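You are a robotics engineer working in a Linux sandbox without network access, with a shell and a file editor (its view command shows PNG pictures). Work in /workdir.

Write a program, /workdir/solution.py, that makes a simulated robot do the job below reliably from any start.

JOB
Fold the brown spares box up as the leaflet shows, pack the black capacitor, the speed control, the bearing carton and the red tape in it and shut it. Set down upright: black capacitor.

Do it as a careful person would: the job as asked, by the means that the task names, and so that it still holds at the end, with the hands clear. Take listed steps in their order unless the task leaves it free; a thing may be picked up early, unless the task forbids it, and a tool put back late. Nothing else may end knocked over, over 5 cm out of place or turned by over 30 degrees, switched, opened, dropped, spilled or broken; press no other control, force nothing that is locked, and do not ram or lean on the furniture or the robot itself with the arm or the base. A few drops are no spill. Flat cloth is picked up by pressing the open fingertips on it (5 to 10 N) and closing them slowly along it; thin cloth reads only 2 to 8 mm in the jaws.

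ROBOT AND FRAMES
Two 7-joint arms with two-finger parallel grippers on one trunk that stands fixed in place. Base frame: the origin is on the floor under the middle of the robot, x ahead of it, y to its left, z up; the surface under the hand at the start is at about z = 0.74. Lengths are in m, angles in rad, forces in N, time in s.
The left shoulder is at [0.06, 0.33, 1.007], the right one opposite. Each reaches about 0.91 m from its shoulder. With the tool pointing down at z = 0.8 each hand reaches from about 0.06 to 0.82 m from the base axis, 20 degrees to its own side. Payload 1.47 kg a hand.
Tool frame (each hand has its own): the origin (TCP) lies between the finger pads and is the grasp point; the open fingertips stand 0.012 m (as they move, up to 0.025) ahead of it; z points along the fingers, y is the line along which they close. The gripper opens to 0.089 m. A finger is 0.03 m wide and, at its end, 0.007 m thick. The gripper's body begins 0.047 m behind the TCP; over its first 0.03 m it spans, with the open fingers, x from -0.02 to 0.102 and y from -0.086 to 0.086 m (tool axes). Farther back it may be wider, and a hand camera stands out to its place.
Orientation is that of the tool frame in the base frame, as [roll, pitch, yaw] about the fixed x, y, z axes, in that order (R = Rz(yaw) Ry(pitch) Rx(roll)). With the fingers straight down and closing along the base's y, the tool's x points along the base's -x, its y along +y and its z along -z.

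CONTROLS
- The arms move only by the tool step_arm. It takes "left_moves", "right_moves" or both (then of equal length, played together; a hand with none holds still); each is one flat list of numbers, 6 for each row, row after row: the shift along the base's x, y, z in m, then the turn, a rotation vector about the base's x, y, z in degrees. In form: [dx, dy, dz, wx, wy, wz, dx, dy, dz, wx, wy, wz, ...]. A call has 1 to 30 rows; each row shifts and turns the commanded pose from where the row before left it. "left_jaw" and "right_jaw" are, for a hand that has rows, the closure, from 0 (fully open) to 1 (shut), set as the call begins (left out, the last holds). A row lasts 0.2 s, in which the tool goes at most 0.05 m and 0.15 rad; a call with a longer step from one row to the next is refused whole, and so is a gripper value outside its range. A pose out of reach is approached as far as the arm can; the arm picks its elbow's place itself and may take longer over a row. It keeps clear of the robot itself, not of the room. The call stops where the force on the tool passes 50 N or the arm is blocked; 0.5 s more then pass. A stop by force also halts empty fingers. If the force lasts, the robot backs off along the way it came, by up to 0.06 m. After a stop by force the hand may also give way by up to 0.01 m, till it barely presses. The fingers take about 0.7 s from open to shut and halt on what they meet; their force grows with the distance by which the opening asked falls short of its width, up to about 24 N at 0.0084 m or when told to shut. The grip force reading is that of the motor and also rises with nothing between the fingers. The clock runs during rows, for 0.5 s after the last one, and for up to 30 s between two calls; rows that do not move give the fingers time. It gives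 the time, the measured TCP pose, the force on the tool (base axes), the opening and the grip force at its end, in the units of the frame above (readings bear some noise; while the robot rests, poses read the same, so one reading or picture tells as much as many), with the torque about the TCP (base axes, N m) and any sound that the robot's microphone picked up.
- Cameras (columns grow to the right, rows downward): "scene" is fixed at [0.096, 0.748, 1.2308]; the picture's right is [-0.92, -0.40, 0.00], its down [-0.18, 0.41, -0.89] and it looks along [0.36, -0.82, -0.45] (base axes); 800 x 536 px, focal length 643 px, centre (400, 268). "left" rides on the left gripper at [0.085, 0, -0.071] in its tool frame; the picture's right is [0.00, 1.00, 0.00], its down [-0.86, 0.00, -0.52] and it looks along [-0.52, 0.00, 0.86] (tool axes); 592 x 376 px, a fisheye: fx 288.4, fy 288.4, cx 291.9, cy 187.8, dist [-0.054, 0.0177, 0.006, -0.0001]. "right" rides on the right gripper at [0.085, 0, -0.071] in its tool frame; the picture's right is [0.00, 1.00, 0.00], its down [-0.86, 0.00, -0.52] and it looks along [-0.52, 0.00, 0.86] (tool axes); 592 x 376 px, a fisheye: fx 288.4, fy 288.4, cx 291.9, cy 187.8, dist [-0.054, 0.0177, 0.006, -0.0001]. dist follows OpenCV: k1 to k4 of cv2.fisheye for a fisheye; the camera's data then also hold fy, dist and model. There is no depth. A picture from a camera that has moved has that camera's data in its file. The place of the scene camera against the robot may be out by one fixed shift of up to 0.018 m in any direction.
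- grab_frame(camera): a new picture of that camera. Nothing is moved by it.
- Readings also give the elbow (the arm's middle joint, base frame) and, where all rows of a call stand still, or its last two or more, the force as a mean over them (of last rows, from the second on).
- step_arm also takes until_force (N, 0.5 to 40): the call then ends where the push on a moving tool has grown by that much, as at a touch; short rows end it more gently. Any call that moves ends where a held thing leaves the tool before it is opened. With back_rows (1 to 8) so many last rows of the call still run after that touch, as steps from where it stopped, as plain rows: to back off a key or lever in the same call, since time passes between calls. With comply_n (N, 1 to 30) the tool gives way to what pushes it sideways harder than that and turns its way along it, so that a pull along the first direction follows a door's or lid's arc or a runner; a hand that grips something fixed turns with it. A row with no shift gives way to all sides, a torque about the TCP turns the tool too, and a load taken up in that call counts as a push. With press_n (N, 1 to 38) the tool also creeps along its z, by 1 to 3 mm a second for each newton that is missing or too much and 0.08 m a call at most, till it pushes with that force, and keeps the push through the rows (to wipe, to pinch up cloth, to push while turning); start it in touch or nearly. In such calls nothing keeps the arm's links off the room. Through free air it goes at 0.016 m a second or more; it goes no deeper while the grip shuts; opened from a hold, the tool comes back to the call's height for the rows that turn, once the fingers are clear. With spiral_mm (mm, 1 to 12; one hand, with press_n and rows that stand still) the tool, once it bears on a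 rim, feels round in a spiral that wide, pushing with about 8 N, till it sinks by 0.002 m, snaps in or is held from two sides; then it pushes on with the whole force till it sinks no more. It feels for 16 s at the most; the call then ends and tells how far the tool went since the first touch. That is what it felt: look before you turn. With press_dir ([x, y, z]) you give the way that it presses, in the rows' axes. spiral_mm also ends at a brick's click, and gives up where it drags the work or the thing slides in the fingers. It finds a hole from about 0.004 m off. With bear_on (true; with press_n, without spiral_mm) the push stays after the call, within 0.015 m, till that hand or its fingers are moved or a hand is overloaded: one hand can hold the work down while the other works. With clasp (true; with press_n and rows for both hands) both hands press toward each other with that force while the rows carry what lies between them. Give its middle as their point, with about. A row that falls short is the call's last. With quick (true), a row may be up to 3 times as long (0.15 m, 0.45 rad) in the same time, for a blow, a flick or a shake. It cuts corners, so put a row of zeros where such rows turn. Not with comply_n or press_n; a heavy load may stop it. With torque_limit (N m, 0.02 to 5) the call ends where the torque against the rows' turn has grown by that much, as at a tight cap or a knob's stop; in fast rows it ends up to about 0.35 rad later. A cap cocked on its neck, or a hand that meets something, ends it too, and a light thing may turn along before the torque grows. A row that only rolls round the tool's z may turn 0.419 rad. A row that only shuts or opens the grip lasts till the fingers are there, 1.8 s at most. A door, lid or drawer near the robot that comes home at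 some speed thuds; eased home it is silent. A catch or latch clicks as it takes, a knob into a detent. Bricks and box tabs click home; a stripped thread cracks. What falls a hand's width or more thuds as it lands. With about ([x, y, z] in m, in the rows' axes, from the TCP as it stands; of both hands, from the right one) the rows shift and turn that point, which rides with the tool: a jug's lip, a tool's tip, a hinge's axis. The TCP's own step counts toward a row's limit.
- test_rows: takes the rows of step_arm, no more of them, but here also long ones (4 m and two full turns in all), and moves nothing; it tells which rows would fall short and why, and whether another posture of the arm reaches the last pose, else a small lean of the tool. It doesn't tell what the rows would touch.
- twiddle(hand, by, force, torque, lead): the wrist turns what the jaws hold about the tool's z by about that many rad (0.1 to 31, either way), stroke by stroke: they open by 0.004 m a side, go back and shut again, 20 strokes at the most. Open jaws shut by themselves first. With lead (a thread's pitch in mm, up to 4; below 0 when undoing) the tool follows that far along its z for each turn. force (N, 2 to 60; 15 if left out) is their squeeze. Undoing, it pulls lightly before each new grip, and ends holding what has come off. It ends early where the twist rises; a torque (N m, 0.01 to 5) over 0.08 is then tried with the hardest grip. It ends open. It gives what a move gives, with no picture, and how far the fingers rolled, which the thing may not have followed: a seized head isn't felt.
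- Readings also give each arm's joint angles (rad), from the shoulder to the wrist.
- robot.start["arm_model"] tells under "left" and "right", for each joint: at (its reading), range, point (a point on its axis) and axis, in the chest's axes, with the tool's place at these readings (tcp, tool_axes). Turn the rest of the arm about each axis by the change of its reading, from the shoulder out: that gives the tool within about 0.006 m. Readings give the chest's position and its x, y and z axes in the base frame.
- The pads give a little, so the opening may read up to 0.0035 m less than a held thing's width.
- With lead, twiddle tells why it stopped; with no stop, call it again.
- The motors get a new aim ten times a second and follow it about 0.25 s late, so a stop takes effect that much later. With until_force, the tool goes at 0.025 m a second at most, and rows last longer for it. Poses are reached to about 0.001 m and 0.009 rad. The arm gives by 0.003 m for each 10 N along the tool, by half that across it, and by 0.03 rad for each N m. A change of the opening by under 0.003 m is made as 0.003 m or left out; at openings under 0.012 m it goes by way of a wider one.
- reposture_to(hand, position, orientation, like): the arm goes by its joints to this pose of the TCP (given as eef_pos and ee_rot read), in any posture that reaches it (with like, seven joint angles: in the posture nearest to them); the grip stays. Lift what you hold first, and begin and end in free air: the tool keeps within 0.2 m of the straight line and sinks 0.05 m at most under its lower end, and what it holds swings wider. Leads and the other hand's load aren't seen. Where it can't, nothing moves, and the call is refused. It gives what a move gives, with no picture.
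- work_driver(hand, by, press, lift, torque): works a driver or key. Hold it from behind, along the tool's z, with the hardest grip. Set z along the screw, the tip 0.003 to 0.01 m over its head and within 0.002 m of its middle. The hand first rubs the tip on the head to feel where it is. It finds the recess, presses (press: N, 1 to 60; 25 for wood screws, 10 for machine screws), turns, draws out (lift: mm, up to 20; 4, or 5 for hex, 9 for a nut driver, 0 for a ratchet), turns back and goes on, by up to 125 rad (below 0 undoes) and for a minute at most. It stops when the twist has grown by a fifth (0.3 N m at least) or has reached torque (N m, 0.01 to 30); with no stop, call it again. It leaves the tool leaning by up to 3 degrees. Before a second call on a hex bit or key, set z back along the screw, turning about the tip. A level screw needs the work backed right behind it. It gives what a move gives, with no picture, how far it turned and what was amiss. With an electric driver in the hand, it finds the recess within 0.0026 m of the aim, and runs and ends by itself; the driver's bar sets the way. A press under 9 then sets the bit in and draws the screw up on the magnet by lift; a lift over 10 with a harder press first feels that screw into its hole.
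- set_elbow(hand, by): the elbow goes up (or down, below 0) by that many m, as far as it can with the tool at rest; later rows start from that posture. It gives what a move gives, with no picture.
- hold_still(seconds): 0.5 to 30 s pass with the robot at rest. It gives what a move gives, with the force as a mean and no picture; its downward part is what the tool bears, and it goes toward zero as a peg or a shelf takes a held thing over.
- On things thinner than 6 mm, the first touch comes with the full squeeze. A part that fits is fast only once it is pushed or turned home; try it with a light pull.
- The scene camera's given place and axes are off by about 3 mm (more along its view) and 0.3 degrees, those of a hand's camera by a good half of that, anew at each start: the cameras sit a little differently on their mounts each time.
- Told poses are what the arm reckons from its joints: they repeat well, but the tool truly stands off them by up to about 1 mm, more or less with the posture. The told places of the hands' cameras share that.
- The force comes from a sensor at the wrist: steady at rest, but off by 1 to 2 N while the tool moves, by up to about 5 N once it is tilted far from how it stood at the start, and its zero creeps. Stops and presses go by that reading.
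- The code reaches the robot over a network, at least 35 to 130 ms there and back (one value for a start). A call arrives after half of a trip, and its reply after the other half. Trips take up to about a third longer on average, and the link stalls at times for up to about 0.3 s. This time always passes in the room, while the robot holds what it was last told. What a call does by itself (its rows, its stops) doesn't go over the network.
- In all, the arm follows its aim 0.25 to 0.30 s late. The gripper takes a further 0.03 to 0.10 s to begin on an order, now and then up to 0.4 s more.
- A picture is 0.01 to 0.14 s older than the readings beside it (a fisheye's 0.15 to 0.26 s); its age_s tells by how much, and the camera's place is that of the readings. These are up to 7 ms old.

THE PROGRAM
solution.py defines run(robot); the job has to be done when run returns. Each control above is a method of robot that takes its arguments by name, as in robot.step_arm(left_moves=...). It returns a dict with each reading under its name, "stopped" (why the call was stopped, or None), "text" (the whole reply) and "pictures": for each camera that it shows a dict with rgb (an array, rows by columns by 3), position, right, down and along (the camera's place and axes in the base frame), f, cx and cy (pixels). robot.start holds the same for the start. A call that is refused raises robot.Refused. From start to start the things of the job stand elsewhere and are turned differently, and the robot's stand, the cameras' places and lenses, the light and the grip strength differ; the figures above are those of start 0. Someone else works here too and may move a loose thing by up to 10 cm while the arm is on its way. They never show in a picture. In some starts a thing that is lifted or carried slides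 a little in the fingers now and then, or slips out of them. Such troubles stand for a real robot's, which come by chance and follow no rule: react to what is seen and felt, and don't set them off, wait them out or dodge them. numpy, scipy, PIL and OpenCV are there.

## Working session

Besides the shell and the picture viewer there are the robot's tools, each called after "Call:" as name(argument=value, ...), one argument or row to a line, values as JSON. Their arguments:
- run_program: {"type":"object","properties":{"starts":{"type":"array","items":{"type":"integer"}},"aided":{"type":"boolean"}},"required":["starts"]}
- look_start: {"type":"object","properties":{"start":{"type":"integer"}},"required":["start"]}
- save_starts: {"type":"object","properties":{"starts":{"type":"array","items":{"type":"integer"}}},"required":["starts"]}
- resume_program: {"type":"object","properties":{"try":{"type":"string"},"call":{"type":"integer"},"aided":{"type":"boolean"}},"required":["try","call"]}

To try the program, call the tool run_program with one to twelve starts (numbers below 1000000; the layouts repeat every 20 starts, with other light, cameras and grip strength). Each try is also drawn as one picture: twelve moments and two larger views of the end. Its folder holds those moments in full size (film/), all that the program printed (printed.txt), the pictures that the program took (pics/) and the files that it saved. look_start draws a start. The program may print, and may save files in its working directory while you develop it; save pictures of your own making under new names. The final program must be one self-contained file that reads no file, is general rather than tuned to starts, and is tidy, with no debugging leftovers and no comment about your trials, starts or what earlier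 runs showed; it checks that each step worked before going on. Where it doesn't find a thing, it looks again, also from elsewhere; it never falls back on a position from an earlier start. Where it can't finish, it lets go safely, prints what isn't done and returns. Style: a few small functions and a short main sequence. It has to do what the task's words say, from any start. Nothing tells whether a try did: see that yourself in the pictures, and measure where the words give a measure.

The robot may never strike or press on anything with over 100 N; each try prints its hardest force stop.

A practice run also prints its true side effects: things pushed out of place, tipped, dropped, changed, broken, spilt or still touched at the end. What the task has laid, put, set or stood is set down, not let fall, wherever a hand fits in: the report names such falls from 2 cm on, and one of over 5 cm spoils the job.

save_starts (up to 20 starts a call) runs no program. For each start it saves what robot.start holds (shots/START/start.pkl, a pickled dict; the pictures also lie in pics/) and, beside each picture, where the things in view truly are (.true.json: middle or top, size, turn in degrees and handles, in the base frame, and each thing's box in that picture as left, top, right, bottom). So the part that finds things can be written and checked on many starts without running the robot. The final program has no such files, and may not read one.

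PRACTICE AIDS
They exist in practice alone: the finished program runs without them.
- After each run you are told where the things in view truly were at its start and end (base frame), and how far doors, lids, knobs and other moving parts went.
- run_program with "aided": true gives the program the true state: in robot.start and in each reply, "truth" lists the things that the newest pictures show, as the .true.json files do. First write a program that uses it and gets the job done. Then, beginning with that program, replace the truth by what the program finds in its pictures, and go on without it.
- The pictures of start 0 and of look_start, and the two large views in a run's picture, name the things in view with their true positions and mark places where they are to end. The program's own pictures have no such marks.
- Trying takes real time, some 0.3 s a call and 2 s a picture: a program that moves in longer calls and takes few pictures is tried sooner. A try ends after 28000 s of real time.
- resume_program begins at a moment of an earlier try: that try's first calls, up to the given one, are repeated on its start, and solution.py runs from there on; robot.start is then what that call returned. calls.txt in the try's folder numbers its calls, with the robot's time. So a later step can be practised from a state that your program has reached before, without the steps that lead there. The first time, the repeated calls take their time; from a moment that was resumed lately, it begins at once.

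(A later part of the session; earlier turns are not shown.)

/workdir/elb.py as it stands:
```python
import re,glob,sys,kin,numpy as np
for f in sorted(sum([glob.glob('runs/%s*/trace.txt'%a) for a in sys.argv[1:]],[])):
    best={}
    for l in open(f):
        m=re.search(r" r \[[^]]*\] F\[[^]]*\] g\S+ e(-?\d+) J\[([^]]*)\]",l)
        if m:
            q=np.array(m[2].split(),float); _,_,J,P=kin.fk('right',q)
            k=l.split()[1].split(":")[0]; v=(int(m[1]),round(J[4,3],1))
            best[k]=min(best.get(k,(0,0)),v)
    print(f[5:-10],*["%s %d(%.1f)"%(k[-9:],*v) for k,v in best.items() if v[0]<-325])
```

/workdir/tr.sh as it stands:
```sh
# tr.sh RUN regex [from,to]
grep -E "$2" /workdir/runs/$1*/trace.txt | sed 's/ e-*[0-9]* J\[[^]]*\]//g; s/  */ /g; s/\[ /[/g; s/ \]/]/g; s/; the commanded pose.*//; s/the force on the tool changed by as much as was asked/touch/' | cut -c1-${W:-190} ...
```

Call:
run_program(
  starts=[10,17,8,9,13,16,19],
  aided=true,
)

```text
start 10: the program ran to its end; ended at 1096 s after 583 calls; force stops 0; side effects: none; picture: runs/062_start10/film.png
truly, at the start (base frame, m): brown spares box middle [0.601, 0.348, 0.741], turned -175.0 degrees; black capacitor middle [0.508, -0.204, 0.768], turned -46.0 degrees; brown spares box inside top [0.601, 0.346, 0.743], turned -175.0 degrees; speed control middle [0.642, -0.204, 0.77], turned -57.0 degrees; bearing carton middle [0.59, -0.139, 0.764], turned -43.0 degrees; red tape middle [0.562, -0.268, 0.761], turned -51.0 degrees; brown spares box right back ear middle [0.49, 0.232, 0.741], turned to 0.0 degrees (shut 90.0, open 0.0); brown spares box right lid wing middle [0.51, 0.129, 0.741], turned to 0.0 degrees (shut 90.0, open 0.0); brown spares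 box right side middle [0.481, 0.336, 0.741], turned to 0.0 degrees (shut 90.0, open 0.0); brown spares box back wall middle [0.61, 0.242, 0.741], turned to -0.0 degrees (shut 90.0, open 0.0); brown spares box lid middle [0.62, 0.142, 0.741], turned to 0.0 degrees (shut 90.0, open 0.0); brown spares box lid flap middle [0.628, 0.046, 0.741], turned to 0.0 degrees (shut 90.0, open 0.0); brown spares box right front ear middle [0.471, 0.443, 0.741], turned to -0.0 degrees (shut 90.0, open 0.0); spares board middle [0.577, -0.203, 0.746], turned -51.0 degrees; brown spares box left lid wing middle [0.73, 0.149, 0.741], turned to 0.0 degrees (shut 90.0, open 0.0); brown spares box front wall middle [0.591, 0.453, 0.741], turned to -0.0 degrees (shut 90.0, open 0.0)
truly, at the end (base frame, m): brown spares box middle [0.491, 0.156, 0.741], turned -167.0 degrees; brown spares box inside top [0.491, 0.155, 0.743], turned -167.0 degrees; brown spares box wall top middle [0.473, 0.233, 0.79], turned to 86.4 degrees (shut 90.0, open 0.0); brown spares box front wall middle [0.472, 0.236, 0.766], turned to 89.4 degrees (shut 90.0, open 0.0); brown spares box inner wall middle [0.474, 0.229, 0.766], turned to 92.8 degrees (shut 90.0, open 0.0); brown spares box lid flap middle [0.475, 0.222, 0.763], turned to 98.9 degrees (shut 90.0, open 0.0); brown spares box back wall middle [0.509, 0.077, 0.766], turned to 90.5 degrees (shut 90.0, open 0.0); brown spares box lid middle [0.492, 0.152, 0.786], turned to 92.1 degrees (shut 90.0, open 0.0); brown spares box left lid wing middle [0.581, 0.175, 0.767], turned to 87.8 degrees (shut 90.0, open 0.0); brown spares box left back ear middle [0.576, 0.097, 0.766], turned to 92.4 degrees (shut 90.0, open 0.0); brown spares box left side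 middle [0.585, 0.178, 0.766], turned to 89.6 degrees (shut 90.0, open 0.0); brown spares box right side middle [0.396, 0.134, 0.766], turned to 89.6 degrees (shut 90.0, open 0.0); spares board middle [0.577, -0.203, 0.746], turned -51.0 degrees; box leaflet middle [0.865, 0.119, 0.873], turned -101.0 degrees
truly, parts that move: brown spares box right back ear turns from 90 (shut) to 0 (open) degrees: 0 at the start, -10.3 to 172 on the way, 92.1 at the end; brown spares box right lid wing turns from 90 (shut) to 0 (open) degrees: 0 at the start, 0 to 98.3 on the way, 87.8 at the end; brown spares box right side turns from 90 (shut) to 0 (open) degrees: 0 at the start, 0 to 139.5 on the way, 89.6 at the end; brown spares box back wall turns from 90 (shut) to 0 (open) degrees: -0 at the start, -0.1 to 90.6 on the way, 90.5 at the end; brown spares box lid turns from 90 (shut) to 0 (open) degrees: 0 at the start, -1.3 to 92.1 on the way, 92.1 at the end; brown spares box lid flap turns from 90 (shut) to 0 (open) degrees: 0 at the start, 0 to 172 on the way, 98.9 at the end; brown spares box right front ear turns from 90 (shut) to 0 (open) degrees: -0 at the start, -10.3 to 172 on the way, 89.6 at the end; brown spares box left lid wing turns from 90 (shut) to 0 (open) degrees: 0 at the start, -0.1 to 99.1 on the way, 87.8 at the end
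pack: the speed control is no longer where it was
pack: stopped in row 5 (right hand): the held thing left the tool; the commanded pose is now the measured one
pack: stopped in row 6 (right hand): the held thing left the tool; the commanded pose is now the measured one

start 17: the program ran to its end; ended at 1091 s after 544 calls; force stops 0; side effects: none; picture: runs/062_start17/film.png
truly, at the start (base frame, m): brown spares box middle [0.621, 0.338, 0.741], turned 164.0 degrees; black capacitor middle [0.649, -0.209, 0.768], turned 158.0 degrees; brown spares box inside top [0.621, 0.337, 0.743], turned 164.0 degrees; speed control middle [0.526, -0.263, 0.77], turned 147.0 degrees; bearing carton middle [0.601, -0.302, 0.764], turned 161.0 degrees; red tape middle [0.573, -0.173, 0.761], turned 153.0 degrees; brown spares box right lid wing middle [0.456, 0.169, 0.741], turned to 0.0 degrees (shut 90.0, open 0.0); brown spares box right back ear middle [0.476, 0.272, 0.741], turned to 0.0 degrees (shut 90.0, open 0.0); brown spares box lid middle [0.563, 0.14, 0.741], turned to 0.0 degrees (shut 90.0, open 0.0); brown spares box lid flap middle [0.536, 0.048, 0.741], turned to 0.0 degrees (shut 90.0, open 0.0); brown spares box back wall middle [0.591, 0.237, 0.741], turned to -0.0 degrees (shut 90.0, open 0.0); spares board middle [0.587, -0.238, 0.746], turned 153.0 degrees; brown spares box right side middle [0.506, 0.373, 0.741], turned to 0.0 degrees (shut 90.0, open 0.0); brown spares box left lid wing middle [0.668, 0.106, 0.741], turned to 0.0 degrees (shut 90.0, open 0.0); brown spares box left back ear middle [0.707, 0.203, 0.741], turned to 0.0 degrees (shut 90.0, open 0.0); brown spares box right front ear middle [0.536, 0.475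, 0.741], turned to -0.0 degrees (shut 90.0, open 0.0)
truly, at the end (base frame, m): brown spares box middle [0.493, 0.151, 0.741], turned -168.0 degrees; brown spares box inside top [0.493, 0.149, 0.743], turned -168.0 degrees; brown spares box wall top middle [0.477, 0.228, 0.79], turned to 85.1 degrees (shut 90.0, open 0.0); brown spares box front wall middle [0.476, 0.231, 0.766], turned to 89.4 degrees (shut 90.0, open 0.0); brown spares box inner wall middle [0.478, 0.224, 0.766], turned to 94.0 degrees (shut 90.0, open 0.0); brown spares box lid flap middle [0.479, 0.217, 0.763], turned to 99.1 degrees (shut 90.0, open 0.0); brown spares box back wall middle [0.509, 0.071, 0.766], turned to 90.6 degrees (shut 90.0, open 0.0); brown spares box lid middle [0.494, 0.147, 0.786], turned to 92.1 degrees (shut 90.0, open 0.0); brown spares box left back ear middle [0.576, 0.091, 0.766], turned to 95.2 degrees (shut 90.0, open 0.0); brown spares box left lid wing middle [0.584, 0.167, 0.767], turned to 87.8 degrees (shut 90.0, open 0.0); brown spares box left side middle [0.587, 0.171, 0.766], turned to 89.7 degrees (shut 90.0, open 0.0); brown spares box right side middle [0.398, 0.132, 0.766], turned to 89.6 degrees (shut 90.0, open 0.0); spares board middle [0.587, -0.238, 0.746], turned 153.0 degrees
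truly, parts that move: brown spares box right lid wing turns from 90 (shut) to 0 (open) degrees: 0 at the start, 0 to 96.9 on the way, 87.8 at the end; brown spares box right back ear turns from 90 (shut) to 0 (open) degrees: 0 at the start, -11.4 to 172 on the way, 93.4 at the end; brown spares box lid turns from 90 (shut) to 0 (open) degrees: 0 at the start, -1 to 92.1 on the way, 92.1 at the end; brown spares box lid flap turns from 90 (shut) to 0 (open) degrees: 0 at the start, 0 to 172 on the way, 99.1 at the end; brown spares box back wall turns from 90 (shut) to 0 (open) degrees: -0 at the start, -0.1 to 90.6 on the way, 90.6 at the end; brown spares box right side turns from 90 (shut) to 0 (open) degrees: 0 at the start, 0 to 140 on the way, 89.6 at the end; brown spares box left lid wing turns from 90 (shut) to 0 (open) degrees: 0 at the start, 0 to 101.3 on the way, 87.8 at the end; brown spares box left back ear turns from 90 (shut) to 0 (open) degrees: 0 at the start, -11.1 to 172 on the way, 95.2 at the end
pack: no room for the fingers beside the red tape

start 8: the program ran to its end; ended at 1011 s after 499 calls; force stops 0; side effects: none; picture: runs/062_start8/film.png
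truly, at the start (base frame, m): brown spares box middle [0.464, 0.246, 0.741], turned 167.0 degrees; black capacitor middle [0.499, -0.335, 0.768], turned 128.0 degrees; brown spares box inside top [0.464, 0.244, 0.743], turned 167.0 degrees; speed control middle [0.365, -0.321, 0.77], turned 117.0 degrees; bearing carton middle [0.411, -0.392, 0.764], turned 131.0 degrees; red tape middle [0.451, -0.266, 0.761], turned 123.0 degrees; brown spares box back wall middle [0.44, 0.143, 0.741], turned to -0.0 degrees (shut 90.0, open 0.0); brown spares box lid middle [0.417, 0.045, 0.741], turned to 0.0 degrees (shut 90.0, open 0.0); brown spares box left back ear middle [0.557, 0.116, 0.741], turned to 0.0 degrees (shut 90.0, open 0.0); brown spares box left lid wing middle [0.524, 0.017, 0.741], turned to 0.0 degrees (shut 90.0, open 0.0); brown spares box right back ear middle [0.323, 0.171, 0.741], turned to 0.0 degrees (shut 90.0, open 0.0); brown spares box right lid wing middle [0.309, 0.067, 0.741], turned to 0.0 degrees (shut 90.0, open 0.0); brown spares box left side middle [0.581, 0.218, 0.741], turned to 0.0 degrees (shut 90.0, open 0.0); brown spares box lid flap middle [0.395, -0.048, 0.741], turned to 0.0 degrees (shut 90.0, open 0.0); brown spares box right side middle [0.346, 0.274, 0.741], turned to 0.0 degrees (shut 90.0, open 0.0); brown spares box front wall middle [0.488, 0.349, 0.741], turned to -0.0 degrees (shut 90.0, open 0.0)
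truly, at the end (base frame, m): brown spares box middle [0.46, 0.156, 0.741], turned -166.0 degrees; brown spares box inside top [0.46, 0.154, 0.743], turned -166.0 degrees; brown spares box wall top middle [0.441, 0.232, 0.79], turned to 87.5 degrees (shut 90.0, open 0.0); brown spares box front wall middle [0.44, 0.235, 0.766], turned to 89.4 degrees (shut 90.0, open 0.0); brown spares box inner wall middle [0.442, 0.228, 0.766], turned to 91.7 degrees (shut 90.0, open 0.0); brown spares box lid flap middle [0.443, 0.222, 0.763], turned to 98.9 degrees (shut 90.0, open 0.0); brown spares box back wall middle [0.479, 0.077, 0.766], turned to 90.6 degrees (shut 90.0, open 0.0); brown spares box lid middle [0.461, 0.151, 0.786], turned to 92.1 degrees (shut 90.0, open 0.0); brown spares box left lid wing middle [0.55, 0.176, 0.767], turned to 87.8 degrees (shut 90.0, open 0.0); brown spares box left side middle [0.553, 0.179, 0.766], turned to 89.6 degrees (shut 90.0, open 0.0); brown spares box right lid wing middle [0.37, 0.131, 0.767], turned to 87.8 degrees (shut 90.0, open 0.0); brown spares box right side middle [0.366, 0.133, 0.766], turned to 89.6 degrees (shut 90.0, open 0.0); box leaflet middle [0.805, 0.065, 0.873], turned -109.0 degrees; spares board middle [0.43, -0.329, 0.746], turned 123.0 degrees
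truly, parts that move: brown spares box back wall turns from 90 (shut) to 0 (open) degrees: -0 at the start, -0.3 to 90.6 on the way, 90.6 at the end; brown spares box lid turns from 90 (shut) to 0 (open) degrees: 0 at the start, -1 to 92.1 on the way, 92.1 at the end; brown spares box left back ear turns from 90 (shut) to 0 (open) degrees: 0 at the start, -12.4 to 172 on the way, 93 at the end; brown spares box left lid wing turns from 90 (shut) to 0 (open) degrees: 0 at the start, -0.1 to 98.4 on the way, 87.8 at the end; brown spares box right back ear turns from 90 (shut) to 0 (open) degrees: 0 at the start, -14.9 to 172 on the way, 92.9 at the end; brown spares box right lid wing turns from 90 (shut) to 0 (open) degrees: 0 at the start, 0 to 97.9 on the way, 87.8 at the end; brown spares box left side turns from 90 (shut) to 0 (open) degrees: 0 at the start, -0.1 to 140.5 on the way, 89.6 at the end; brown spares box lid flap turns from 90 (shut) to 0 (open) degrees: 0 at the start, -1.2 to 172 on the way, 98.9 at the end

start 9: the program ran to its end; ended at 1028 s after 514 calls; force stops 0; side effects: none; picture: runs/062_start9/film.png
truly, at the start (base frame, m): brown spares box middle [0.487, 0.237, 0.741], turned -169.0 degrees; black capacitor middle [0.529, -0.232, 0.768], turned 149.0 degrees; brown spares box inside top [0.488, 0.236, 0.743], turned -169.0 degrees; speed control middle [0.4, -0.268, 0.77], turned 138.0 degrees; bearing carton middle [0.468, -0.317, 0.764], turned 152.0 degrees; red tape middle [0.46, -0.185, 0.761], turned 144.0 degrees; spares board middle [0.463, -0.252, 0.746], turned 144.0 degrees; brown spares box lid flap middle [0.547, -0.059, 0.741], turned to 0.0 degrees (shut 90.0, open 0.0); brown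 spares box right side middle [0.369, 0.213, 0.741], turned to 0.0 degrees (shut 90.0, open 0.0); brown spares box right back ear middle [0.39, 0.11, 0.741], turned to 0.0 degrees (shut 90.0, open 0.0); brown spares box back wall middle [0.508, 0.134, 0.741], turned to -0.0 degrees (shut 90.0, open 0.0); brown spares box right lid wing middle [0.42, 0.01, 0.741], turned to 0.0 degrees (shut 90.0, open 0.0); brown spares box right front ear middle [0.348, 0.319, 0.741], turned to -0.0 degrees (shut 90.0, open 0.0); brown spares box front wall middle [0.466, 0.341, 0.741], turned to -0.0 degrees (shut 90.0, open 0.0); brown spares box lid middle [0.528, 0.035, 0.741], turned to 0.0 degrees (shut 90.0, open 0.0); brown spares box wall top middle [0.461, 0.368, 0.741], turned to -0.0 degrees (shut 90.0, open 0.0)
truly, at the end (base frame, m): brown spares box middle [0.46, 0.158, 0.741], turned -166.0 degrees; brown spares box inside top [0.461, 0.156, 0.743], turned -166.0 degrees; brown spares box wall top middle [0.441, 0.234, 0.79], turned to 86.2 degrees (shut 90.0, open 0.0); brown spares box front wall middle [0.441, 0.238, 0.766], turned to 89.4 degrees (shut 90.0, open 0.0); brown spares box inner wall middle [0.442, 0.231, 0.766], turned to 93.0 degrees (shut 90.0, open 0.0); brown spares box lid flap middle [0.444, 0.224, 0.763], turned to 100.0 degrees (shut 90.0, open 0.0); brown spares box back wall middle [0.48, 0.079, 0.766], turned to 90.6 degrees (shut 90.0, open 0.0); brown spares box lid middle [0.461, 0.154, 0.786], turned to 92.1 degrees (shut 90.0, open 0.0); brown spares box left lid wing middle [0.551, 0.178, 0.767], turned to 87.8 degrees (shut 90.0, open 0.0); brown spares box left side middle [0.554, 0.181, 0.766], turned to 89.7 degrees (shut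 90.0, open 0.0); brown spares box right side middle [0.367, 0.135, 0.766], turned to 89.6 degrees (shut 90.0, open 0.0); spares board middle [0.463, -0.252, 0.746], turned 144.0 degrees; box leaflet middle [0.838, 0.111, 0.873], turned -103.0 degrees
truly, parts that move: brown spares box lid flap turns from 90 (shut) to 0 (open) degrees: 0 at the start, -0.1 to 172 on the way, 100 at the end; brown spares box right side turns from 90 (shut) to 0 (open) degrees: 0 at the start, 0 to 140.7 on the way, 89.6 at the end; brown spares box right back ear turns from 90 (shut) to 0 (open) degrees: 0 at the start, -12.8 to 172 on the way, 92.5 at the end; brown spares box back wall turns from 90 (shut) to 0 (open) degrees: -0 at the start, -0.6 to 90.7 on the way, 90.6 at the end; brown spares box right lid wing turns from 90 (shut) to 0 (open) degrees: 0 at the start, 0 to 97.1 on the way, 87.8 at the end; brown spares box right front ear turns from 90 (shut) to 0 (open) degrees: -0 at the start, -12.9 to 172 on the way, 89.6 at the end; brown spares box front wall turns from 90 (shut) to 0 (open) degrees: -0 at the start, -0 to 90.5 on the way, 89.4 at the end; brown spares box lid turns from 90 (shut) to 0 (open) degrees: 0 at the start, -1 to 92.1 on the way, 92.1 at the end
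986 BAD press_lid_shut [83, 98]

start 13: the program ran to its end; ended at 973 s after 504 calls; force stops 0; side effects: none; picture: runs/062_start13/film.png
truly, at the start (base frame, m): brown spares box middle [0.539, 0.297, 0.741], turned 173.0 degrees; black capacitor middle [0.599, -0.314, 0.768], turned 26.0 degrees; brown spares box inside top [0.539, 0.295, 0.743], turned 173.0 degrees; speed control middle [0.641, -0.186, 0.77], turned 15.0 degrees; bearing carton middle [0.562, -0.215, 0.764], turned 29.0 degrees; red tape middle [0.676, -0.281, 0.761], turned 21.0 degrees; brown spares box right lid wing middle [0.404, 0.102, 0.741], turned to 0.0 degrees (shut 90.0, open 0.0); brown spares box lid middle [0.514, 0.092, 0.741], turned to 0.0 degrees (shut 90.0, open 0.0); brown spares box right back ear middle [0.407, 0.207, 0.741], turned to 0.0 degrees (shut 90.0, open 0.0); brown spares box back wall middle [0.526, 0.192, 0.741], turned to -0.0 degrees (shut 90.0, open 0.0); brown spares box lid flap middle [0.502, -0.004, 0.741], turned to 0.0 degrees (shut 90.0, open 0.0); spares board middle [0.619, -0.247, 0.746], turned 21.0 degrees; brown spares box left lid wing middle [0.623, 0.075, 0.741], turned to 0.0 degrees (shut 90.0, open 0.0); brown spares box right side middle [0.419, 0.311, 0.741], turned to 0.0 degrees (shut 90.0, open 0.0); brown spares box left back ear middle [0.646, 0.177, 0.741], turned to 0.0 degrees (shut 90.0, open 0.0); brown spares box left side middle [0.659, 0.282, 0.741], turned to 0.0 degrees (shut 90.0, open 0.0)
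truly, at the end (base frame, m): brown spares box middle [0.46, 0.156, 0.741], turned -166.0 degrees; brown spares box inside top [0.461, 0.154, 0.743], turned -166.0 degrees; brown spares box wall top middle [0.442, 0.232, 0.79], turned to 86.3 degrees (shut 90.0, open 0.0); brown spares box front wall middle [0.441, 0.235, 0.766], turned to 89.4 degrees (shut 90.0, open 0.0); brown spares box inner wall middle [0.442, 0.228, 0.766], turned to 92.8 degrees (shut 90.0, open 0.0); brown spares box lid flap middle [0.444, 0.221, 0.763], turned to 99.4 degrees (shut 90.0, open 0.0); brown spares box back wall middle [0.479, 0.077, 0.766], turned to 90.6 degrees (shut 90.0, open 0.0); brown spares box lid middle [0.461, 0.151, 0.786], turned to 92.1 degrees (shut 90.0, open 0.0); brown spares box left lid wing middle [0.551, 0.175, 0.767], turned to 87.8 degrees (shut 90.0, open 0.0); brown spares box left side middle [0.554, 0.179, 0.766], turned to 89.6 degrees (shut 90.0, open 0.0); brown spares box right lid wing middle [0.371, 0.132, 0.767], turned to 87.8 degrees (shut 90.0, open 0.0); brown spares box right side middle [0.366, 0.133, 0.766], turned to 89.6 degrees (shut 90.0, open 0.0); spares board middle [0.619, -0.247, 0.746], turned 21.0 degrees; box leaflet middle [0.791, 0.147, 0.873], turned -97.0 degrees
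truly, parts that move: brown spares box right lid wing turns from 90 (shut) to 0 (open) degrees: 0 at the start, 0 to 97.1 on the way, 87.8 at the end; brown spares box lid turns from 90 (shut) to 0 (open) degrees: 0 at the start, -1 to 92.1 on the way, 92.1 at the end; brown spares box right back ear turns from 90 (shut) to 0 (open) degrees: 0 at the start, -9.3 to 172 on the way, 92.7 at the end; brown spares box back wall turns from 90 (shut) to 0 (open) degrees: -0 at the start, -0.2 to 90.7 on the way, 90.6 at the end; brown spares box lid flap turns from 90 (shut) to 0 (open) degrees: 0 at the start, 0 to 172 on the way, 99.4 at the end; brown spares box left lid wing turns from 90 (shut) to 0 (open) degrees: 0 at the start, -0.2 to 98.9 on the way, 87.8 at the end; brown spares box right side turns from 90 (shut) to 0 (open) degrees: 0 at the start, 0 to 139 on the way, 89.6 at the end; brown spares box left back ear turns from 90 (shut) to 0 (open) degrees: 0 at the start, -11.2 to 172 on the way, 93.4 at the end

start 16: the program ran to its end; ended at 959 s after 480 calls; force stops 0; side effects: none; picture: runs/062_start16/film.png
truly, at the start (base frame, m): brown spares box middle [0.416, 0.212, 0.741], turned 173.0 degrees; black capacitor middle [0.362, -0.212, 0.768], turned -80.0 degrees; brown spares box inside top [0.416, 0.21, 0.743], turned 173.0 degrees; speed control middle [0.473, -0.288, 0.77], turned -91.0 degrees; bearing carton middle [0.467, -0.204, 0.764], turned -77.0 degrees; red tape middle [0.372, -0.296, 0.761], turned -85.0 degrees; brown spares box back wall middle [0.402, 0.107, 0.741], turned to -0.0 degrees (shut 90.0, open 0.0); brown spares box left back ear middle [0.522, 0.092, 0.741], turned to 0.0 degrees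 (shut 90.0, open 0.0); brown spares box left side middle [0.536, 0.196, 0.741], turned to 0.0 degrees (shut 90.0, open 0.0); brown spares box lid middle [0.39, 0.007, 0.741], turned to -0.0 degrees (shut 90.0, open 0.0); spares board middle [0.42, -0.25, 0.746], turned -85.0 degrees; brown spares box left lid wing middle [0.499, -0.01, 0.741], turned to 0.0 degrees (shut 90.0, open 0.0); brown spares box right back ear middle [0.283, 0.123, 0.741], turned to 0.0 degrees (shut 90.0, open 0.0); brown spares box right side middle [0.296, 0.227, 0.741], turned to -0.0 degrees (shut 90.0, open 0.0); brown spares box front wall middle [0.429, 0.317, 0.741], turned to -0.0 degrees (shut 90.0, open 0.0); brown spares box right lid wing middle [0.28, 0.018, 0.741], turned to 0.0 degrees (shut 90.0, open 0.0)
truly, at the end (base frame, m): brown spares box middle [0.459, 0.155, 0.741], turned -166.0 degrees; brown spares box inside top [0.459, 0.154, 0.743], turned -166.0 degrees; brown spares box wall top middle [0.439, 0.231, 0.79], turned to 85.2 degrees (shut 90.0, open 0.0); brown spares box front wall middle [0.439, 0.235, 0.766], turned to 89.4 degrees (shut 90.0, open 0.0); brown spares box inner wall middle [0.44, 0.228, 0.766], turned to 93.9 degrees (shut 90.0, open 0.0); brown spares box lid flap middle [0.442, 0.221, 0.763], turned to 98.9 degrees (shut 90.0, open 0.0); brown spares box back wall middle [0.479, 0.077, 0.766], turned to 90.5 degrees (shut 90.0, open 0.0); brown spares box lid middle [0.46, 0.151, 0.786], turned to 92.2 degrees (shut 90.0, open 0.0); brown spares box left lid wing middle [0.549, 0.176, 0.767], turned to 87.8 degrees (shut 90.0, open 0.0); brown spares box left side middle [0.553, 0.179, 0.766], turned to 89.5 degrees (shut 90.0, open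 0.0); brown spares box right lid wing middle [0.37, 0.13, 0.767], turned to 87.8 degrees (shut 90.0, open 0.0); brown spares box right side middle [0.365, 0.131, 0.766], turned to 89.5 degrees (shut 90.0, open 0.0); spares board middle [0.42, -0.25, 0.746], turned -85.0 degrees; box leaflet middle [0.788, 0.149, 0.873], turned -80.0 degrees
truly, parts that move: brown spares box back wall turns from 90 (shut) to 0 (open) degrees: -0 at the start, -0.3 to 90.5 on the way, 90.5 at the end; brown spares box left back ear turns from 90 (shut) to 0 (open) degrees: 0 at the start, -10.8 to 172 on the way, 90.4 at the end; brown spares box left side turns from 90 (shut) to 0 (open) degrees: 0 at the start, -0.1 to 139.7 on the way, 89.5 at the end; brown spares box lid turns from 90 (shut) to 0 (open) degrees: -0 at the start, -1 to 92.2 on the way, 92.2 at the end; brown spares box left lid wing turns from 90 (shut) to 0 (open) degrees: 0 at the start, 0 to 98.8 on the way, 87.8 at the end; brown spares box right back ear turns from 90 (shut) to 0 (open) degrees: 0 at the start, -9.1 to 172 on the way, 90.3 at the end; brown spares box right side turns from 90 (shut) to 0 (open) degrees: -0 at the start, -0 to 138.9 on the way, 89.5 at the end; brown spares box front wall turns from 90 (shut) to 0 (open) degrees: -0 at the start, -0 to 90.5 on the way, 89.4 at the end

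start 19: the program ran to its end; ended at 941 s after 480 calls; force stops 0; side effects: none; picture: runs/062_start19/film.png
truly, at the start (base frame, m): brown spares box middle [0.429, 0.166, 0.741], turned 162.0 degrees; black capacitor middle [0.412, -0.35, 0.768], turned -3.0 degrees; brown spares box inside top [0.429, 0.165, 0.743], turned 162.0 degrees; speed control middle [0.511, -0.258, 0.77], turned -14.0 degrees; bearing carton middle [0.427, -0.246, 0.764], turned 0.0 degrees; red tape middle [0.496, -0.359, 0.761], turned -8.0 degrees; brown spares box left back ear middle [0.511, 0.029, 0.741], turned to 0.0 degrees (shut 90.0, open 0.0); brown spares box back wall middle [0.396, 0.066, 0.741], turned to -0.0 degrees (shut 90.0, open 0.0); brown spares box left lid wing middle [0.469, -0.067, 0.741], turned to 0.0 degrees (shut 90.0, open 0.0); brown spares box lid middle [0.365, -0.03, 0.741], turned to -0.0 degrees (shut 90.0, open 0.0); brown spares box left side middle [0.544, 0.129, 0.741], turned to 0.0 degrees (shut 90.0, open 0.0); spares board middle [0.462, -0.301, 0.746], turned -8.0 degrees; brown spares box lid flap middle [0.335, -0.121, 0.741], turned to 0.0 degrees (shut 90.0, open 0.0); brown spares box right back ear middle [0.282, 0.104, 0.741], turned to 0.0 degrees (shut 90.0, open 0.0); brown spares box right lid wing middle [0.259, 0.002, 0.741], turned to 0.0 degrees (shut 90.0, open 0.0); brown spares box right side middle [0.315, 0.204, 0.741], turned to 0.0 degrees (shut 90.0, open 0.0)
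truly, at the end (base frame, m): brown spares box middle [0.458, 0.155, 0.741], turned -167.0 degrees; brown spares box inside top [0.459, 0.153, 0.743], turned -167.0 degrees; brown spares box wall top middle [0.441, 0.232, 0.79], turned to 86.2 degrees (shut 90.0, open 0.0); brown spares box front wall middle [0.44, 0.235, 0.766], turned to 89.4 degrees (shut 90.0, open 0.0); brown spares box inner wall middle [0.442, 0.228, 0.766], turned to 92.9 degrees (shut 90.0, open 0.0); brown spares box lid flap middle [0.443, 0.221, 0.763], turned to 98.7 degrees (shut 90.0, open 0.0); brown spares box back wall middle [0.477, 0.076, 0.766], turned to 90.5 degrees (shut 90.0, open 0.0); brown spares box lid middle [0.459, 0.151, 0.786], turned to 92.1 degrees (shut 90.0, open 0.0); brown spares box left lid wing middle [0.549, 0.174, 0.767], turned to 87.8 degrees (shut 90.0, open 0.0); brown spares box left side middle [0.553, 0.177, 0.766], turned to 89.7 degrees (shut 90.0, open 0.0); brown spares box right lid wing middle [0.369, 0.132, 0.767], turned to 87.8 degrees (shut 90.0, open 0.0); brown spares box right side middle [0.364, 0.133, 0.766], turned to 89.6 degrees (shut 90.0, open 0.0); spares board middle [0.462, -0.301, 0.746], turned -8.0 degrees; box leaflet middle [0.798, -0.07, 0.873], turned -99.0 degrees
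truly, parts that move: brown spares box left back ear turns from 90 (shut) to 0 (open) degrees: 0 at the start, -14.2 to 172 on the way, 94.4 at the end; brown spares box back wall turns from 90 (shut) to 0 (open) degrees: -0 at the start, -0.2 to 90.6 on the way, 90.5 at the end; brown spares box left lid wing turns from 90 (shut) to 0 (open) degrees: 0 at the start, 0 to 98.8 on the way, 87.8 at the end; brown spares box lid turns from 90 (shut) to 0 (open) degrees: -0 at the start, -1 to 92.1 on the way, 92.1 at the end; brown spares box left side turns from 90 (shut) to 0 (open) degrees: 0 at the start, -0.1 to 141.3 on the way, 89.7 at the end; brown spares box lid flap turns from 90 (shut) to 0 (open) degrees: 0 at the start, -0.7 to 172 on the way, 98.7 at the end; brown spares box right back ear turns from 90 (shut) to 0 (open) degrees: 0 at the start, -11.8 to 172 on the way, 92.3 at the end; brown spares box right lid wing turns from 90 (shut) to 0 (open) degrees: 0 at the start, -0.1 to 97.4 on the way, 87.8 at the end
```

```bash
cd /workdir; python3 elb.py 062_start10 062_start17 062_start8 062_start9 062_start13 062_start16 062_start19; W=170 sh tr.sh 062_start10 'pack' | cut -c1-170 | grep -E 'cont|tape|cart|capa|left the' | head -70
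```

```text
062_start10 pack -335(1.0) uck_wings -330(0.7)
062_start13 ok_at_box -365(0.8) aise_back -333(1.0) fold_wing -365(0.7) pack -343(1.0) uck_wings -338(0.6)
062_start16 ok_at_box -362(0.8) aise_back -331(0.9) fold_wing -362(0.8) pack -388(0.9) uck_wings -345(0.6)
062_start17 ok_at_box -336(0.8) aise_back -328(1.0) fold_wing -336(0.8) pack -344(1.0) uck_wings -330(0.6)
062_start19 ok_at_box -363(0.8) aise_back -334(0.9) fold_wing -363(0.8) pack -348(1.0) uck_wings -336(0.6)
062_start8 ok_at_box -351(0.8) aise_back -349(0.9) fold_wing -350(0.8) pack -371(1.0) uck_wings -333(0.6)
062_start9 ok_at_box -348(0.8) aise_back -337(0.9) fold_wing -348(0.8) pack -345(1.0) uck_wings -337(0.6)
656 pack:1223 r [644.4 -202.2 80.2] F[-0.8 0.1 0.3] g67.2 cont632,-202,30,-58,0
708 pack:1223 r [514.1 239.2 30.4] F[-0.5 0.5 -1.5] g44.8 cont515,236,40,-89,2
711 pack:1223 r [513.9 239.6 12.1] F[-0.2 0.2 -0.3] g59.1 cont514,237,21,-89,0
764 pack:1223 r [429.4 241.7 27.6] F[-0.4 0.1 -0.6] g53.5 tape430,239,36,8,1
813 pack:1223 r [582.7 -102.1 100.4] F[-0.7 0.9 -0.3] g0.0 stopped in row 5 (right hand): the held thing left the tool
851 pack:1223 r [574.5 -72.7 100.7] F[-0.8 0.4 -0.3] g0.0 stopped in row 6 (right hand): the held thing left the tool
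886 pack:1223 r [585.5 -143.2 20.] F[-1.3 1.1 -0.1] g40.0 cart585,-143,24,-68,0
891 pack:1223 r [513.1 298.6 34.3] F[-0.4 0.2 -1.1] g40.0 cart514,298,35,1,2
894 pack:1223 r [513.9 299.1 15.1] F[-0.1 0.6 -0.4] g54.3 cart514,299,15,1,0
942 pack:1223 r [430.2 300.2 32.9] F[-0.7 0.5 -1.1] g19.9 capa430,297,42,-89,0
```

```bash
cd /workdir && W=170 sh tr.sh 062_start17 'pack' | head -50; tail -5 runs/062_start9/looks.txt;  W=170 sh tr.sh 062_start9 'press_lid'
```

```text
688 pack:1216 l [471.2 379.2 238.9] F[0.2 0. -0.2] g0.0 
690 pack:1216 l [480. 509.8 240.5] F[0. 0.1 0.3] g0.0 
700 pack:1217 r [528.9 -149.9 189.7] F[0.2 -0.1 0.3] g0.0 
702 pack:1217 r [530.1 -261.1 189.4] F[0.2 -0.1 0.1] g0.0 
710 pack:1223 r [528.4 -260.1 81.2] F[0. -0.2 0.4] g67.2 
713 pack:1223 r [527.8 -260.5 56.6] F[0.5 0.2 0.4] g67.2 
716 pack:1223 r [527.3 -260.2 14.3] F[0.2 0. 0.2] g67.2 
717 pack:1223 r [527.4 -260.3 14.4] F[0.1 -0.1 0.2] g45.1 
723 pack:1223 r [513.9 200.1 28.8] F[0.3 -0.5 -0.5] g45.1 cont514,197,44,-178,0
725 pack:1223 r [514.3 199.9 6.] F[0.4 0.1 0.6] g45.1 stopped in row 8 (right hand): touch
726 pack:1223 r [514.4 199.8 5.9] F[0.3 -0.1 0.4] g59.2 
727 pack:1223 r [513.3 199.1 95.5] F[0.1 0.2 0.7] g59.2 
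749 pack:1216 l [470.9 380. 239.9] F[0.1 0.2 0.] g0.0 
751 pack:1216 l [479.9 509.7 240.1] F[0.3 0.2 0.] g0.0 
758 pack:1217 r [549.6 -72.1 189.7] F[0.2 0.2 0.3] g0.0 
761 pack:1217 r [549.5 -181.3 189.9] F[-0.1 0.2 0.2] g0.0 
768 pack:1223 r [574.9 -169.8 79.4] F[0.5 0.3 0.5] g75.5 
771 pack:1223 r [575.6 -169.7 57.] F[0.3 -0.4 0.4] g75.5 tape586,-211,22,157,0
774 pack:1223 r [576.8 -170. 25.6] F[-0.8 -0.3 2.6] g76.2 stopped in row 11 (right hand): touch
791 pack:1216 l [470.6 382.5 240.2] F[0.1 0.2 0.2] g0.0 
793 pack:1216 l [481. 510.1 240.] F[0.2 0.1 -0.1] g0.0 
800 pack:1217 r [556.8 -119.3 190.4] F[0.2 0.1 0.5] g0.0 
803 pack:1217 r [556.9 -228.6 189.6] F[0.5 -0.4 0.1] g0.0 
810 pack:1223 r [594.5 -227.3 79.8] F[0.5 -0.1 0.4] g76.2 
813 pack:1223 r [593.2 -226.2 56.5] F[0.2 -0.3 0.3] g76.2 
816 pack:1223 r [593.7 -226.7 15.2] F[0.4 -0.3 0.5] g76.2 
817 pack:1223 r [593.8 -226.8 15.2] F[0.3 -0.3 0.5] g54.1 
822 pack:1223 r [429.9 200.9 27.9] F[0.3 -0.1 0.2] g54.1 tape430,198,34,179,0
824 pack:1223 r [428.8 200.1 6.4] F[0. -0.7 1.3] g54.1 stopped in row 8 (right hand): touch
826 pack:1223 r [428.8 200.1 6.3] F[0.2 -0.2 0.2] g67.8 
827 pack:1223 r [429.4 200.7 94.3] F[0.3 -0.4 0.5] g67.8 
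844 pack:1216 l [469.5 380.9 240.2] F[0. 0.2 0.] g0.0 
846 pack:1216 l [481.1 509.2 240.1] F[0.1 0.2 -0.1] g0.0 
852 pack:1217 r [560. -189.9 190.] F[0.5 -0.2 0.8] g0.0 
856 pack:1217 r [559.9 -299.9 189.2] F[0.7 -0.2 0.2] g0.0 
865 pack:1223 r [602.4 -300.4 84.4] F[0.9 -0.3 0.7] g62.4 
868 pack:1223 r [600.6 -300.7 59.5] F[0.2 -0.3 0.4] g62.4 
870 pack:1223 r [600.9 -299.7 17.4] F[0.5 -0.1 0.3] g62.4 
872 pack:1223 r [600.9 -299.8 17.7] F[0.3 -0.1 0.5] g40.0 
878 pack:1223 r [512.4 259.4 31.7] F[0.3 0.2 -0.5] g40.0 cart513,257,38,-179,0
881 pack:1223 r [512.4 259.2 9.] F[0.8 0.1 0.5] g40.0 stopped in row 8 (right hand): touch
882 pack:1223 r [512.4 259.2 8.9] F[0.5 -0.1 0.4] g54.1 
883 pack:1223 r [512.5 257.8 99.1] F[0.4 -0.2 0.6] g54.1 
902 pack:1216 l [470. 381. 239.5] F[0.2 0.2 0.] g0.0 
903 pack:1216 l [480.9 511.8 241.5] F[-0.1 0.1 0.2] g0.0 
908 pack:1217 r [578.9 -97.3 190.6] F[0.3 0.2 0.5] g0.0 
913 pack:1217 r [579.6 -207.7 190.5] F[0.3 0. 0.1] g0.0 
919 pack:1223 r [652.1 -208.8 81.1] F[0.2 -0.1 0.6] g41.9 
921 pack:1223 r [651.3 -209.3 57.4] F[0.4 -0.5 0.4] g41.9 
924 pack:1223 r [651.5 -209.2 14.9] F[0.4 -0.3 0.2] g41.9 
889 ase_lid 438,229,-87 e-1,1,-0.3 s857 ba42/47 li32/26
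905 _middle 460,158,-76 e-1,2,-0.3 s758
938 k_wings 459,158,-76 e-1,-0,0.1 s877 ba85/86 li69/67 nw87/87 fw95/87
986 id_shut 459,164,-76 e-2,6,-0.1 s76767 ba83/91 li98/92 BAD
1027 id_shut 459,164,-76 e-2,6,0.0 s768 ba84/91 li97/92
947 press_lid_shut:1147 l [429.8 278.4 149.2] F[0.3 -0.5 0.1] g0.0 
948 press_lid_shut:1147 l [428.9 278. 58.1] F[0.6 -0.3 -0.1] g0.0 
950 press_lid_shut:1148 l [439.1 237.2 57.4] F[-0.1 -0.7 0.] g0.0 
952 press_lid_shut:1149 r [455.7 168.9 170.5] F[-0.1 0.4 0.5] g0.0 
953 press_lid_shut:1149 r [455.6 168.8 104.6] F[0.2 0.3 0.1] g0.0 
956 press_lid_shut:1150 r [454.2 180. 73.3] F[0.1 0.2 3.2] g0.0 BW91 FL105 LID77
957 press_lid_shut:1152 l [425.6 288.1 57.1] F[0.1 -0.5 0.] g0.0 FL99
959 press_lid_shut:1153 r [453.6 182.1 46.3] F[-1.9 -2.7 9.8] g0.0 LID92
971 press_lid_shut:1155 r [453.8 179.7 71.1] F[0.1 0.3 0.] g0.0 capa411,178,19,-76,0
994 press_lid_shut:1147 l [429.5 284.3 150.2] F[-0.1 -0.5 0.1] g0.0 
996 press_lid_shut:1147 l [428.4 284.7 56.8] F[0. -0.3 0.1] g0.0 
998 press_lid_shut:1148 l [439.9 243.6 57.2] F[0.1 -0.5 0.1] g0.0 
1000 press_lid_shut:1149 r [452.2 189.9 169.8] F[0. 0.2 -0.1] g0.0 
1002 press_lid_shut:1149 r [451.8 188.7 51.9] F[0.4 0.2 0.5] g0.0 
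1006 press_lid_shut:1150 r [452.3 188.7 71.6] F[-0.2 0.4 0.2] g0.0 
1007 press_lid_shut:1152 l [426.6 293.9 57.2] F[-0.2 -0.4 0.3] g0.0 
1009 press_lid_shut:1153 r [452.1 190.6 46.5] F[-2. -2.4 6.8] g0.0 
1021 press_lid_shut:1155 r [452.4 188.1 72.1] F[0. 0.2 0.2] g0.0 
```

```bash
cd /workdir && cat jt.py; python3 jt.py 062_start16 'pack' | awk '{print}' | cut -c1-130 | grep -E 'e-3[5-9]'; python3 jt.py 062_start8 'pack' | cut -c1-130| grep -E 'e-3[5-9]'; python3 jt.py 062_start13 'fold_wing' | cut -c1-130; cat lay.py | head -20
```

```text
import re,sys,glob
for l in open(glob.glob('runs/%s*/trace.txt'%sys.argv[1])[0]):
    m=re.search(r" r (\[[^]]*\]) F\[[^]]*\] g\S+ (e-?\d+ J\[[^]]*\])",l); t=int(l.split()[0])
    if m and re.search(sys.argv[2],l.split()[1]) and (len(sys.argv)<4 or int(sys.argv[3])<=t<=int(sys.argv[4])): print(*l.split()[:2],*" ".join(m.groups()).split())
678 pack:1223 [ 371.3 -293.5 78.4] e-350 J[ 0.2 -0.4 -0.1 2.9 0.1 0.6 -0.8]
786 pack:1223 [ 360.3 -209.5 82.2] e-388 J[ 0.8 -0.4 -0.5 2.8 -0. 0.7 -1.4]
788 pack:1223 [ 361. -208.3 60.2] e-374 J[ 0.8 -0.3 -0.5 2.8 0. 0.6 -1.4]
665 pack:1223 [ 367.5 -319.8 79.7] e-371 J[ 0.3 -0.5 -0.3 2.9 -0.1 0.6 -0.4]
668 pack:1223 [ 366.8 -319.9 55.6] e-366 J[ 0.3 -0.4 -0.4 2.9 -0.1 0.5 -0.4]
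670 pack:1223 [ 366.9 -319.5 14.2] e-352 J[ 0.4 -0.2 -0.4 2.9 -0.1 0.2 -0.5]
672 pack:1223 [ 366.9 -319.6 14.6] e-353 J[ 0.4 -0.2 -0.4 2.9 -0.1 0.2 -0.5]
510 fold_wing:1072 [288.5 -2.4 88.7] e-345 J[ 1.2 -0.2 -0.5 2.9 2. 0.7 -1.2]
511 fold_wing:1073 [328.9 -1. 87.4] e-317 J[ 1.1 -0.1 -0.6 2.7 1.9 0.8 -1.1]
512 fold_wing:1074 [328.6 -0.6 87.4] e-317 J[ 1.1 -0.1 -0.6 2.7 1.9 0.8 -1.1]
516 fold_wing:1075 [346.7 12.2 107.8] e-319 J[ 1.1 -0.1 -0.5 2.6 1.6 0.7 0.5]
518 fold_wing:1076 [358.8 40.9 183.8] e-365 J[ 1.2 -0.3 -0.5 2.6 1.6 0.5 -0.3]
537 fold_wing:1072 [603.6 9.1 87.6] e-261 J[ 0.3 0.6 -0.1 1.7 1.4 1.1 -0.7]
538 fold_wing:1073 [561.3 6.1 88.2] e-265 J[ 0.4 0.5 -0.1 1.9 1.4 1. -0.8]
539 fold_wing:1074 [561.4 6.2 87.8] e-265 J[ 0.4 0.5 -0.1 1.9 1.4 1. -0.8]
542 fold_wing:1075 [543.4 18. 107.7] e-269 J[ 0.4 0.5 -0.1 2. 1.4 1. -2.1]
545 fold_wing:1076 [528.2 45.6 184.4] e-276 J[ 0.4 0.3 -0.1 2. 1.3 1. -0.9]
import json,glob,numpy as np
EDGE=[285,340,430,378,450,335,450,400,280,325,385,385,385,335,230,290,270,390,385,280]
def truth(s):
    T={}
    for f in glob.glob('shots/%d/pics/*.true.json'%s):
        d=json.load(open(f))
        for t in (d if isinstance(d,list) else d.get('things',d)): T[t['name']]=t
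    return T
def rect(t):
    c=np.array(t['centre'][:2])*1e3; a=np.radians(t['yaw']); R=np.array([[np.cos(a),-np.sin(a)],[np.sin(a),np.cos(a)]])
    return c+np.array([[1,1],[1,-1],[-1,-1],[-1,1]])*np.array(t['size'][:2])*500@R.T
if __name__=='__main__':
  for s in range(20):
    T=truth(s); b=T['brown spares box']
    it=[T[n] for n in ('black capacitor','speed control','bearing carton','red tape') if n in T]
    P=np.array([t['centre'][:2] for t in it])*1e3
    print(s,EDGE[s],'box',np.round(np.array(b['centre'])*1e3),(b['yaw']+90+180)%360-180,'items',P.mean(0).round(),'maxy',P[:,1].max(),'far',np.hypot(*(P-[60,-330]).T).max().round(), 'board',rect(T['spares board']).round().tolist() if 'spares board' in T else None, [t['foot_top_z'][0] for t in it][:1], b['size'])
```

```bash
cd /workdir && cat kin.py; cat mock.py | head -70; python3 jt.py 062_start16 'pack' 775 800
```

```text
import numpy as np, pickle
from scipy.spatial.transform import Rotation
S0 = pickle.load(open('shots/0/start.pkl','rb'))
def rod(a, t):
    K = np.array([[0,-a[2],a[1]],[a[2],0,-a[0]],[-a[1],a[0],0]]); return np.eye(3) + np.sin(t)*K + (1-np.cos(t))*K@K
M = {h: {k: np.array(v, float) for k, v in S0['arm_model'][h].items()} for h in ('left','right')}
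def fk(h, q):
    m = M[h]; R = np.eye(3); t = np.zeros(3); P = []; A = []
    for i in range(7):
        a = m['axis'][i]/np.linalg.norm(m['axis'][i]); p = m['point'][i]
        P.append(R@p+t); A.append(R@a)
        r = rod(a, q[i]-m['at'][i]); t = t + R@(p - r@p); R = R@r
    o = np.array([0,0,1.0071])
    tcp = R@m['tcp']+t; P = np.array(P); A = np.array(A)
    J = np.r_[np.cross(A, tcp-P).T, A.T]
    return tcp+o, R@m['tool_axes'].T, J, P+o
def err(p0,R0,p1,R1):
    D = R1@R0.T
    return np.r_[p1-p0, .5*np.array([D[2,1]-D[1,2], D[0,2]-D[2,0], D[1,0]-D[0,1]])]
if __name__ == '__main__':
    np.set_printoptions(suppress=True, precision=2, linewidth=200)
    L = pickle.load(open('runs/043_start6/ik.pkl','rb'))
    for (a,q0,e0),(b,q1,e1) in zip(L,L[1:]):
        p,R,J,P = fk('right',(q0+q1)/2)
        n = np.linalg.svd(J)[2][-1]; n *= np.sign(n[0])
        print(q1, '|dq| %.2f null %.3f'%(np.linalg.norm(q1-q0), n@(q1-q0)), n, e1)
"""Offline reach and hand-to-hand clearance check of the planned poses."""
import sys, numpy as np, lay
from scipy.spatial.transform import Rotation
src = "".join(open("p/%s.py" % n).read() for n in ("a_motion", "b_model", "c_fold", "d_pack", "e_main"))
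S = {}; exec(compile(src, "sol", "exec"), S)
SH = {"left": np.array([60, 330, 1007.]), "right": np.array([60, -330, 1007.])}
import kin
wrap = S["wrap"]
def track(h, q, p1, R1):
    lo, hi = kin.M[h]["range"].T
    for it in range(12):
        p, R, J, P = kin.fk(h, q); e = kin.err(p, R, p1 / 1e3, R1)
        if it and np.abs(e).max() < 2e-3: break
        w = np.array([1, 1, 1, .3, .3, .3]); J = J * w[:, None]; e = e * w
        Ji = J.T @ np.linalg.inv(J @ J.T + 1e-5 * np.eye(6)); dq = Ji @ e
        if it == 0:
            g = .3 * (np.maximum(lo + .5 - q, 0) - np.maximum(q - hi + .5, 0)) - .003 * (q - (lo + hi) / 2); dq += g - Ji @ (J @ g)
        q = np.clip(q + dq * min(1, .08 / np.abs(dq).max()), lo, hi)
    return q, np.linalg.norm(e[:3]) * 1e3
def balls(h, q, g):
    p, R, J, P = kin.fk(h, q); p = p * 1e3; P = P * 1e3; W, E = P[4], P[3]; d = np.linalg.norm(W - SH[h])
    L = [((0, s * (g / 2 + 3), 12), 13) for s in (-1, 1)] + [((0, s * (g / 2 + 8), -15), 16) for s in (-1, 1)] + [((0, s * (g / 2 + 22), -50), 20) for s in (-1, 1)]
    L += [((0, 0, -68), 21), ((85, 0, -75), 20), ((60, 0, -100), 12), ((0, 0, -115), 42), ((0, 0, -160), 46), ((0, 0, -205), 46), ((0, 0, -247), 48)]
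    B = [(p + R @ c, r) for c, r in L]
    K = W - J[3:, 4] * 250
    B += [(W + t * (K - W), 46) for t in np.linspace(0, 1, 6)] + [((K + E) / 2, 50)] + [(E + t * (SH[h] - E), 52) for t in np.linspace(0, 1, 6)] + [(SH[h] - [0, 0, z], 64) for z in (0, 70, 140, 210)]
    return np.array([b[0] for b in B]), np.array([b[1] for b in B]), d, E
class Mock:
    class Refused(Exception): pass
    def __init__(s, n):
        st = kin.pickle.load(open("shots/%d/start.pkl" % (n % 20), "rb"))
        s.q = {h: np.array(st[h + "_joint angles"]) for h in SH}
        s.p = {h: kin.fk(h, s.q[h])[0] * 1e3 for h in SH}; s.R = {h: Rotation.from_matrix(kin.fk(h, s.q[h])[1]).as_matrix() for h in SH}
        s.g = {h: 88.8 for h in s.p}; s.t = 0; s.bad = {}
    def reply(s):
        r = dict(stopped=None, text="click", clock=s.t)
        for h in s.p:
            r.update({h + "_eef_pos": s.p[h] / 1e3, h + "_ee_rot": Rotation.from_matrix(s.R[h]).as_euler("xyz"), h + "_contact_force": np.zeros(3), h + "_opening": s.g[h] / 1e3, h + "_elbow": [0, 0, 0], h + "_joint angles": s.q[h]})
        return r
    def hold_still(s, seconds): s.t += seconds + .5; return s.reply()
    def reposture_to(s, hand, position, orientation, like):
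        q = np.array(like, float); s.p[hand] = np.array(position) * 1e3; s.R[hand] = Rotation.from_euler("xyz", orientation).as_matrix()
        for _ in range(4): q, _e = track(hand, q, s.p[hand], s.R[hand])
        if s.t > 15: s.note(hand[0] + "repost", np.abs(q - s.q[hand]).max() * 100)
        s.q[hand] = q; s.t += 3
        return s.reply()
    def note(s, kind, v):
        f = sys._getframe(2)
        while f.f_back.f_code.co_name not in ("perform", "run", "<module>", "attempt"): f = f.f_back
        k = (f.f_code.co_name, kind)
        if v > s.bad.get(k, (-1e9,))[0]: s.bad[k] = (v, f.f_lineno)
    def step_arm(s, **k):
        M = {h: np.reshape(k[h + "_moves"], (-1, 6)) for h in s.p if h + "_moves" in k}
        for h in M:
            if h + "_jaw" in k: s.g[h] = 88.8 * (1 - k[h + "_jaw"])
        B = {h: balls(h, s.q[h], s.g[h]) for h in s.p}
        for i in range(len(next(iter(M.values())))):
            for h, m in M.items():
                assert np.linalg.norm(m[i, :3]) <= .05 and np.radians(np.linalg.norm(m[i, 3:])) <= .15, m[i]
                s.p[h] = s.p[h] + m[i, :3] * 1e3; s.R[h] = Rotation.from_rotvec(m[i, 3:], degrees=True).as_matrix() @ s.R[h]
                s.q[h], short = track(h, s.q[h], s.p[h], s.R[h]); q = s.q[h]
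                B[h] = balls(h, q, s.g[h])
                if short > 3: s.note(h[0] + "SHORT", short)
                if B[h][2] > 635: s.note(h[0] + "far", B[h][2])
                if q[5] < .25: s.note(h[0] + "J6", -q[5] * 100)
                lim = np.minimum(q - kin.M[h]["range"][:, 0], kin.M[h]["range"][:, 1] - q)
                if lim.min() < .15: s.note(h[0] + "lim%d" % (lim.argmin() + 1), -lim.min() * 100)
                if h == "right" and B[h][3][1] < -410: s.note("elbowy", -B[h][3][1])
            D = np.linalg.norm(B["left"][0][:, None] - B["right"][0], axis=2) - B["left"][1][:, None] - B["right"][1]
            if D.min() < 30: s.note("gap", -D.min())
775 pack:1217 [ 463.9 -100.3 190. ] e-290 J[ 0.7 0.1 -0.2 2. 0.1 1.2 0.4]
778 pack:1217 [ 463.8 -210.9 190.4] e-323 J[ 0.5 -0. -0.3 2.1 0. 1.2 0.3]
786 pack:1223 [ 360.3 -209.5 82.2] e-388 J[ 0.8 -0.4 -0.5 2.8 -0. 0.7 -1.4]
788 pack:1223 [ 361. -208.3 60.2] e-374 J[ 0.8 -0.3 -0.5 2.8 0. 0.6 -1.4]
791 pack:1223 [ 360.5 -208.5 17.7] e-339 J[ 0.9 -0.1 -0.6 2.8 0.2 0.4 -1.6]
792 pack:1223 [ 360.4 -208.5 17.8] e-339 J[ 0.9 -0.1 -0.6 2.8 0.2 0.4 -1.6]
798 pack:1223 [398.2 264.7 30.7] e-102 J[ 1.2 0.8 -0.2 1.4 0.3 0.8 -0.7]
800 pack:1223 [398.5 263.9 8.9] e-98 J[ 1.2 0.9 -0.2 1.4 0.3 0.8 -0.7]
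```

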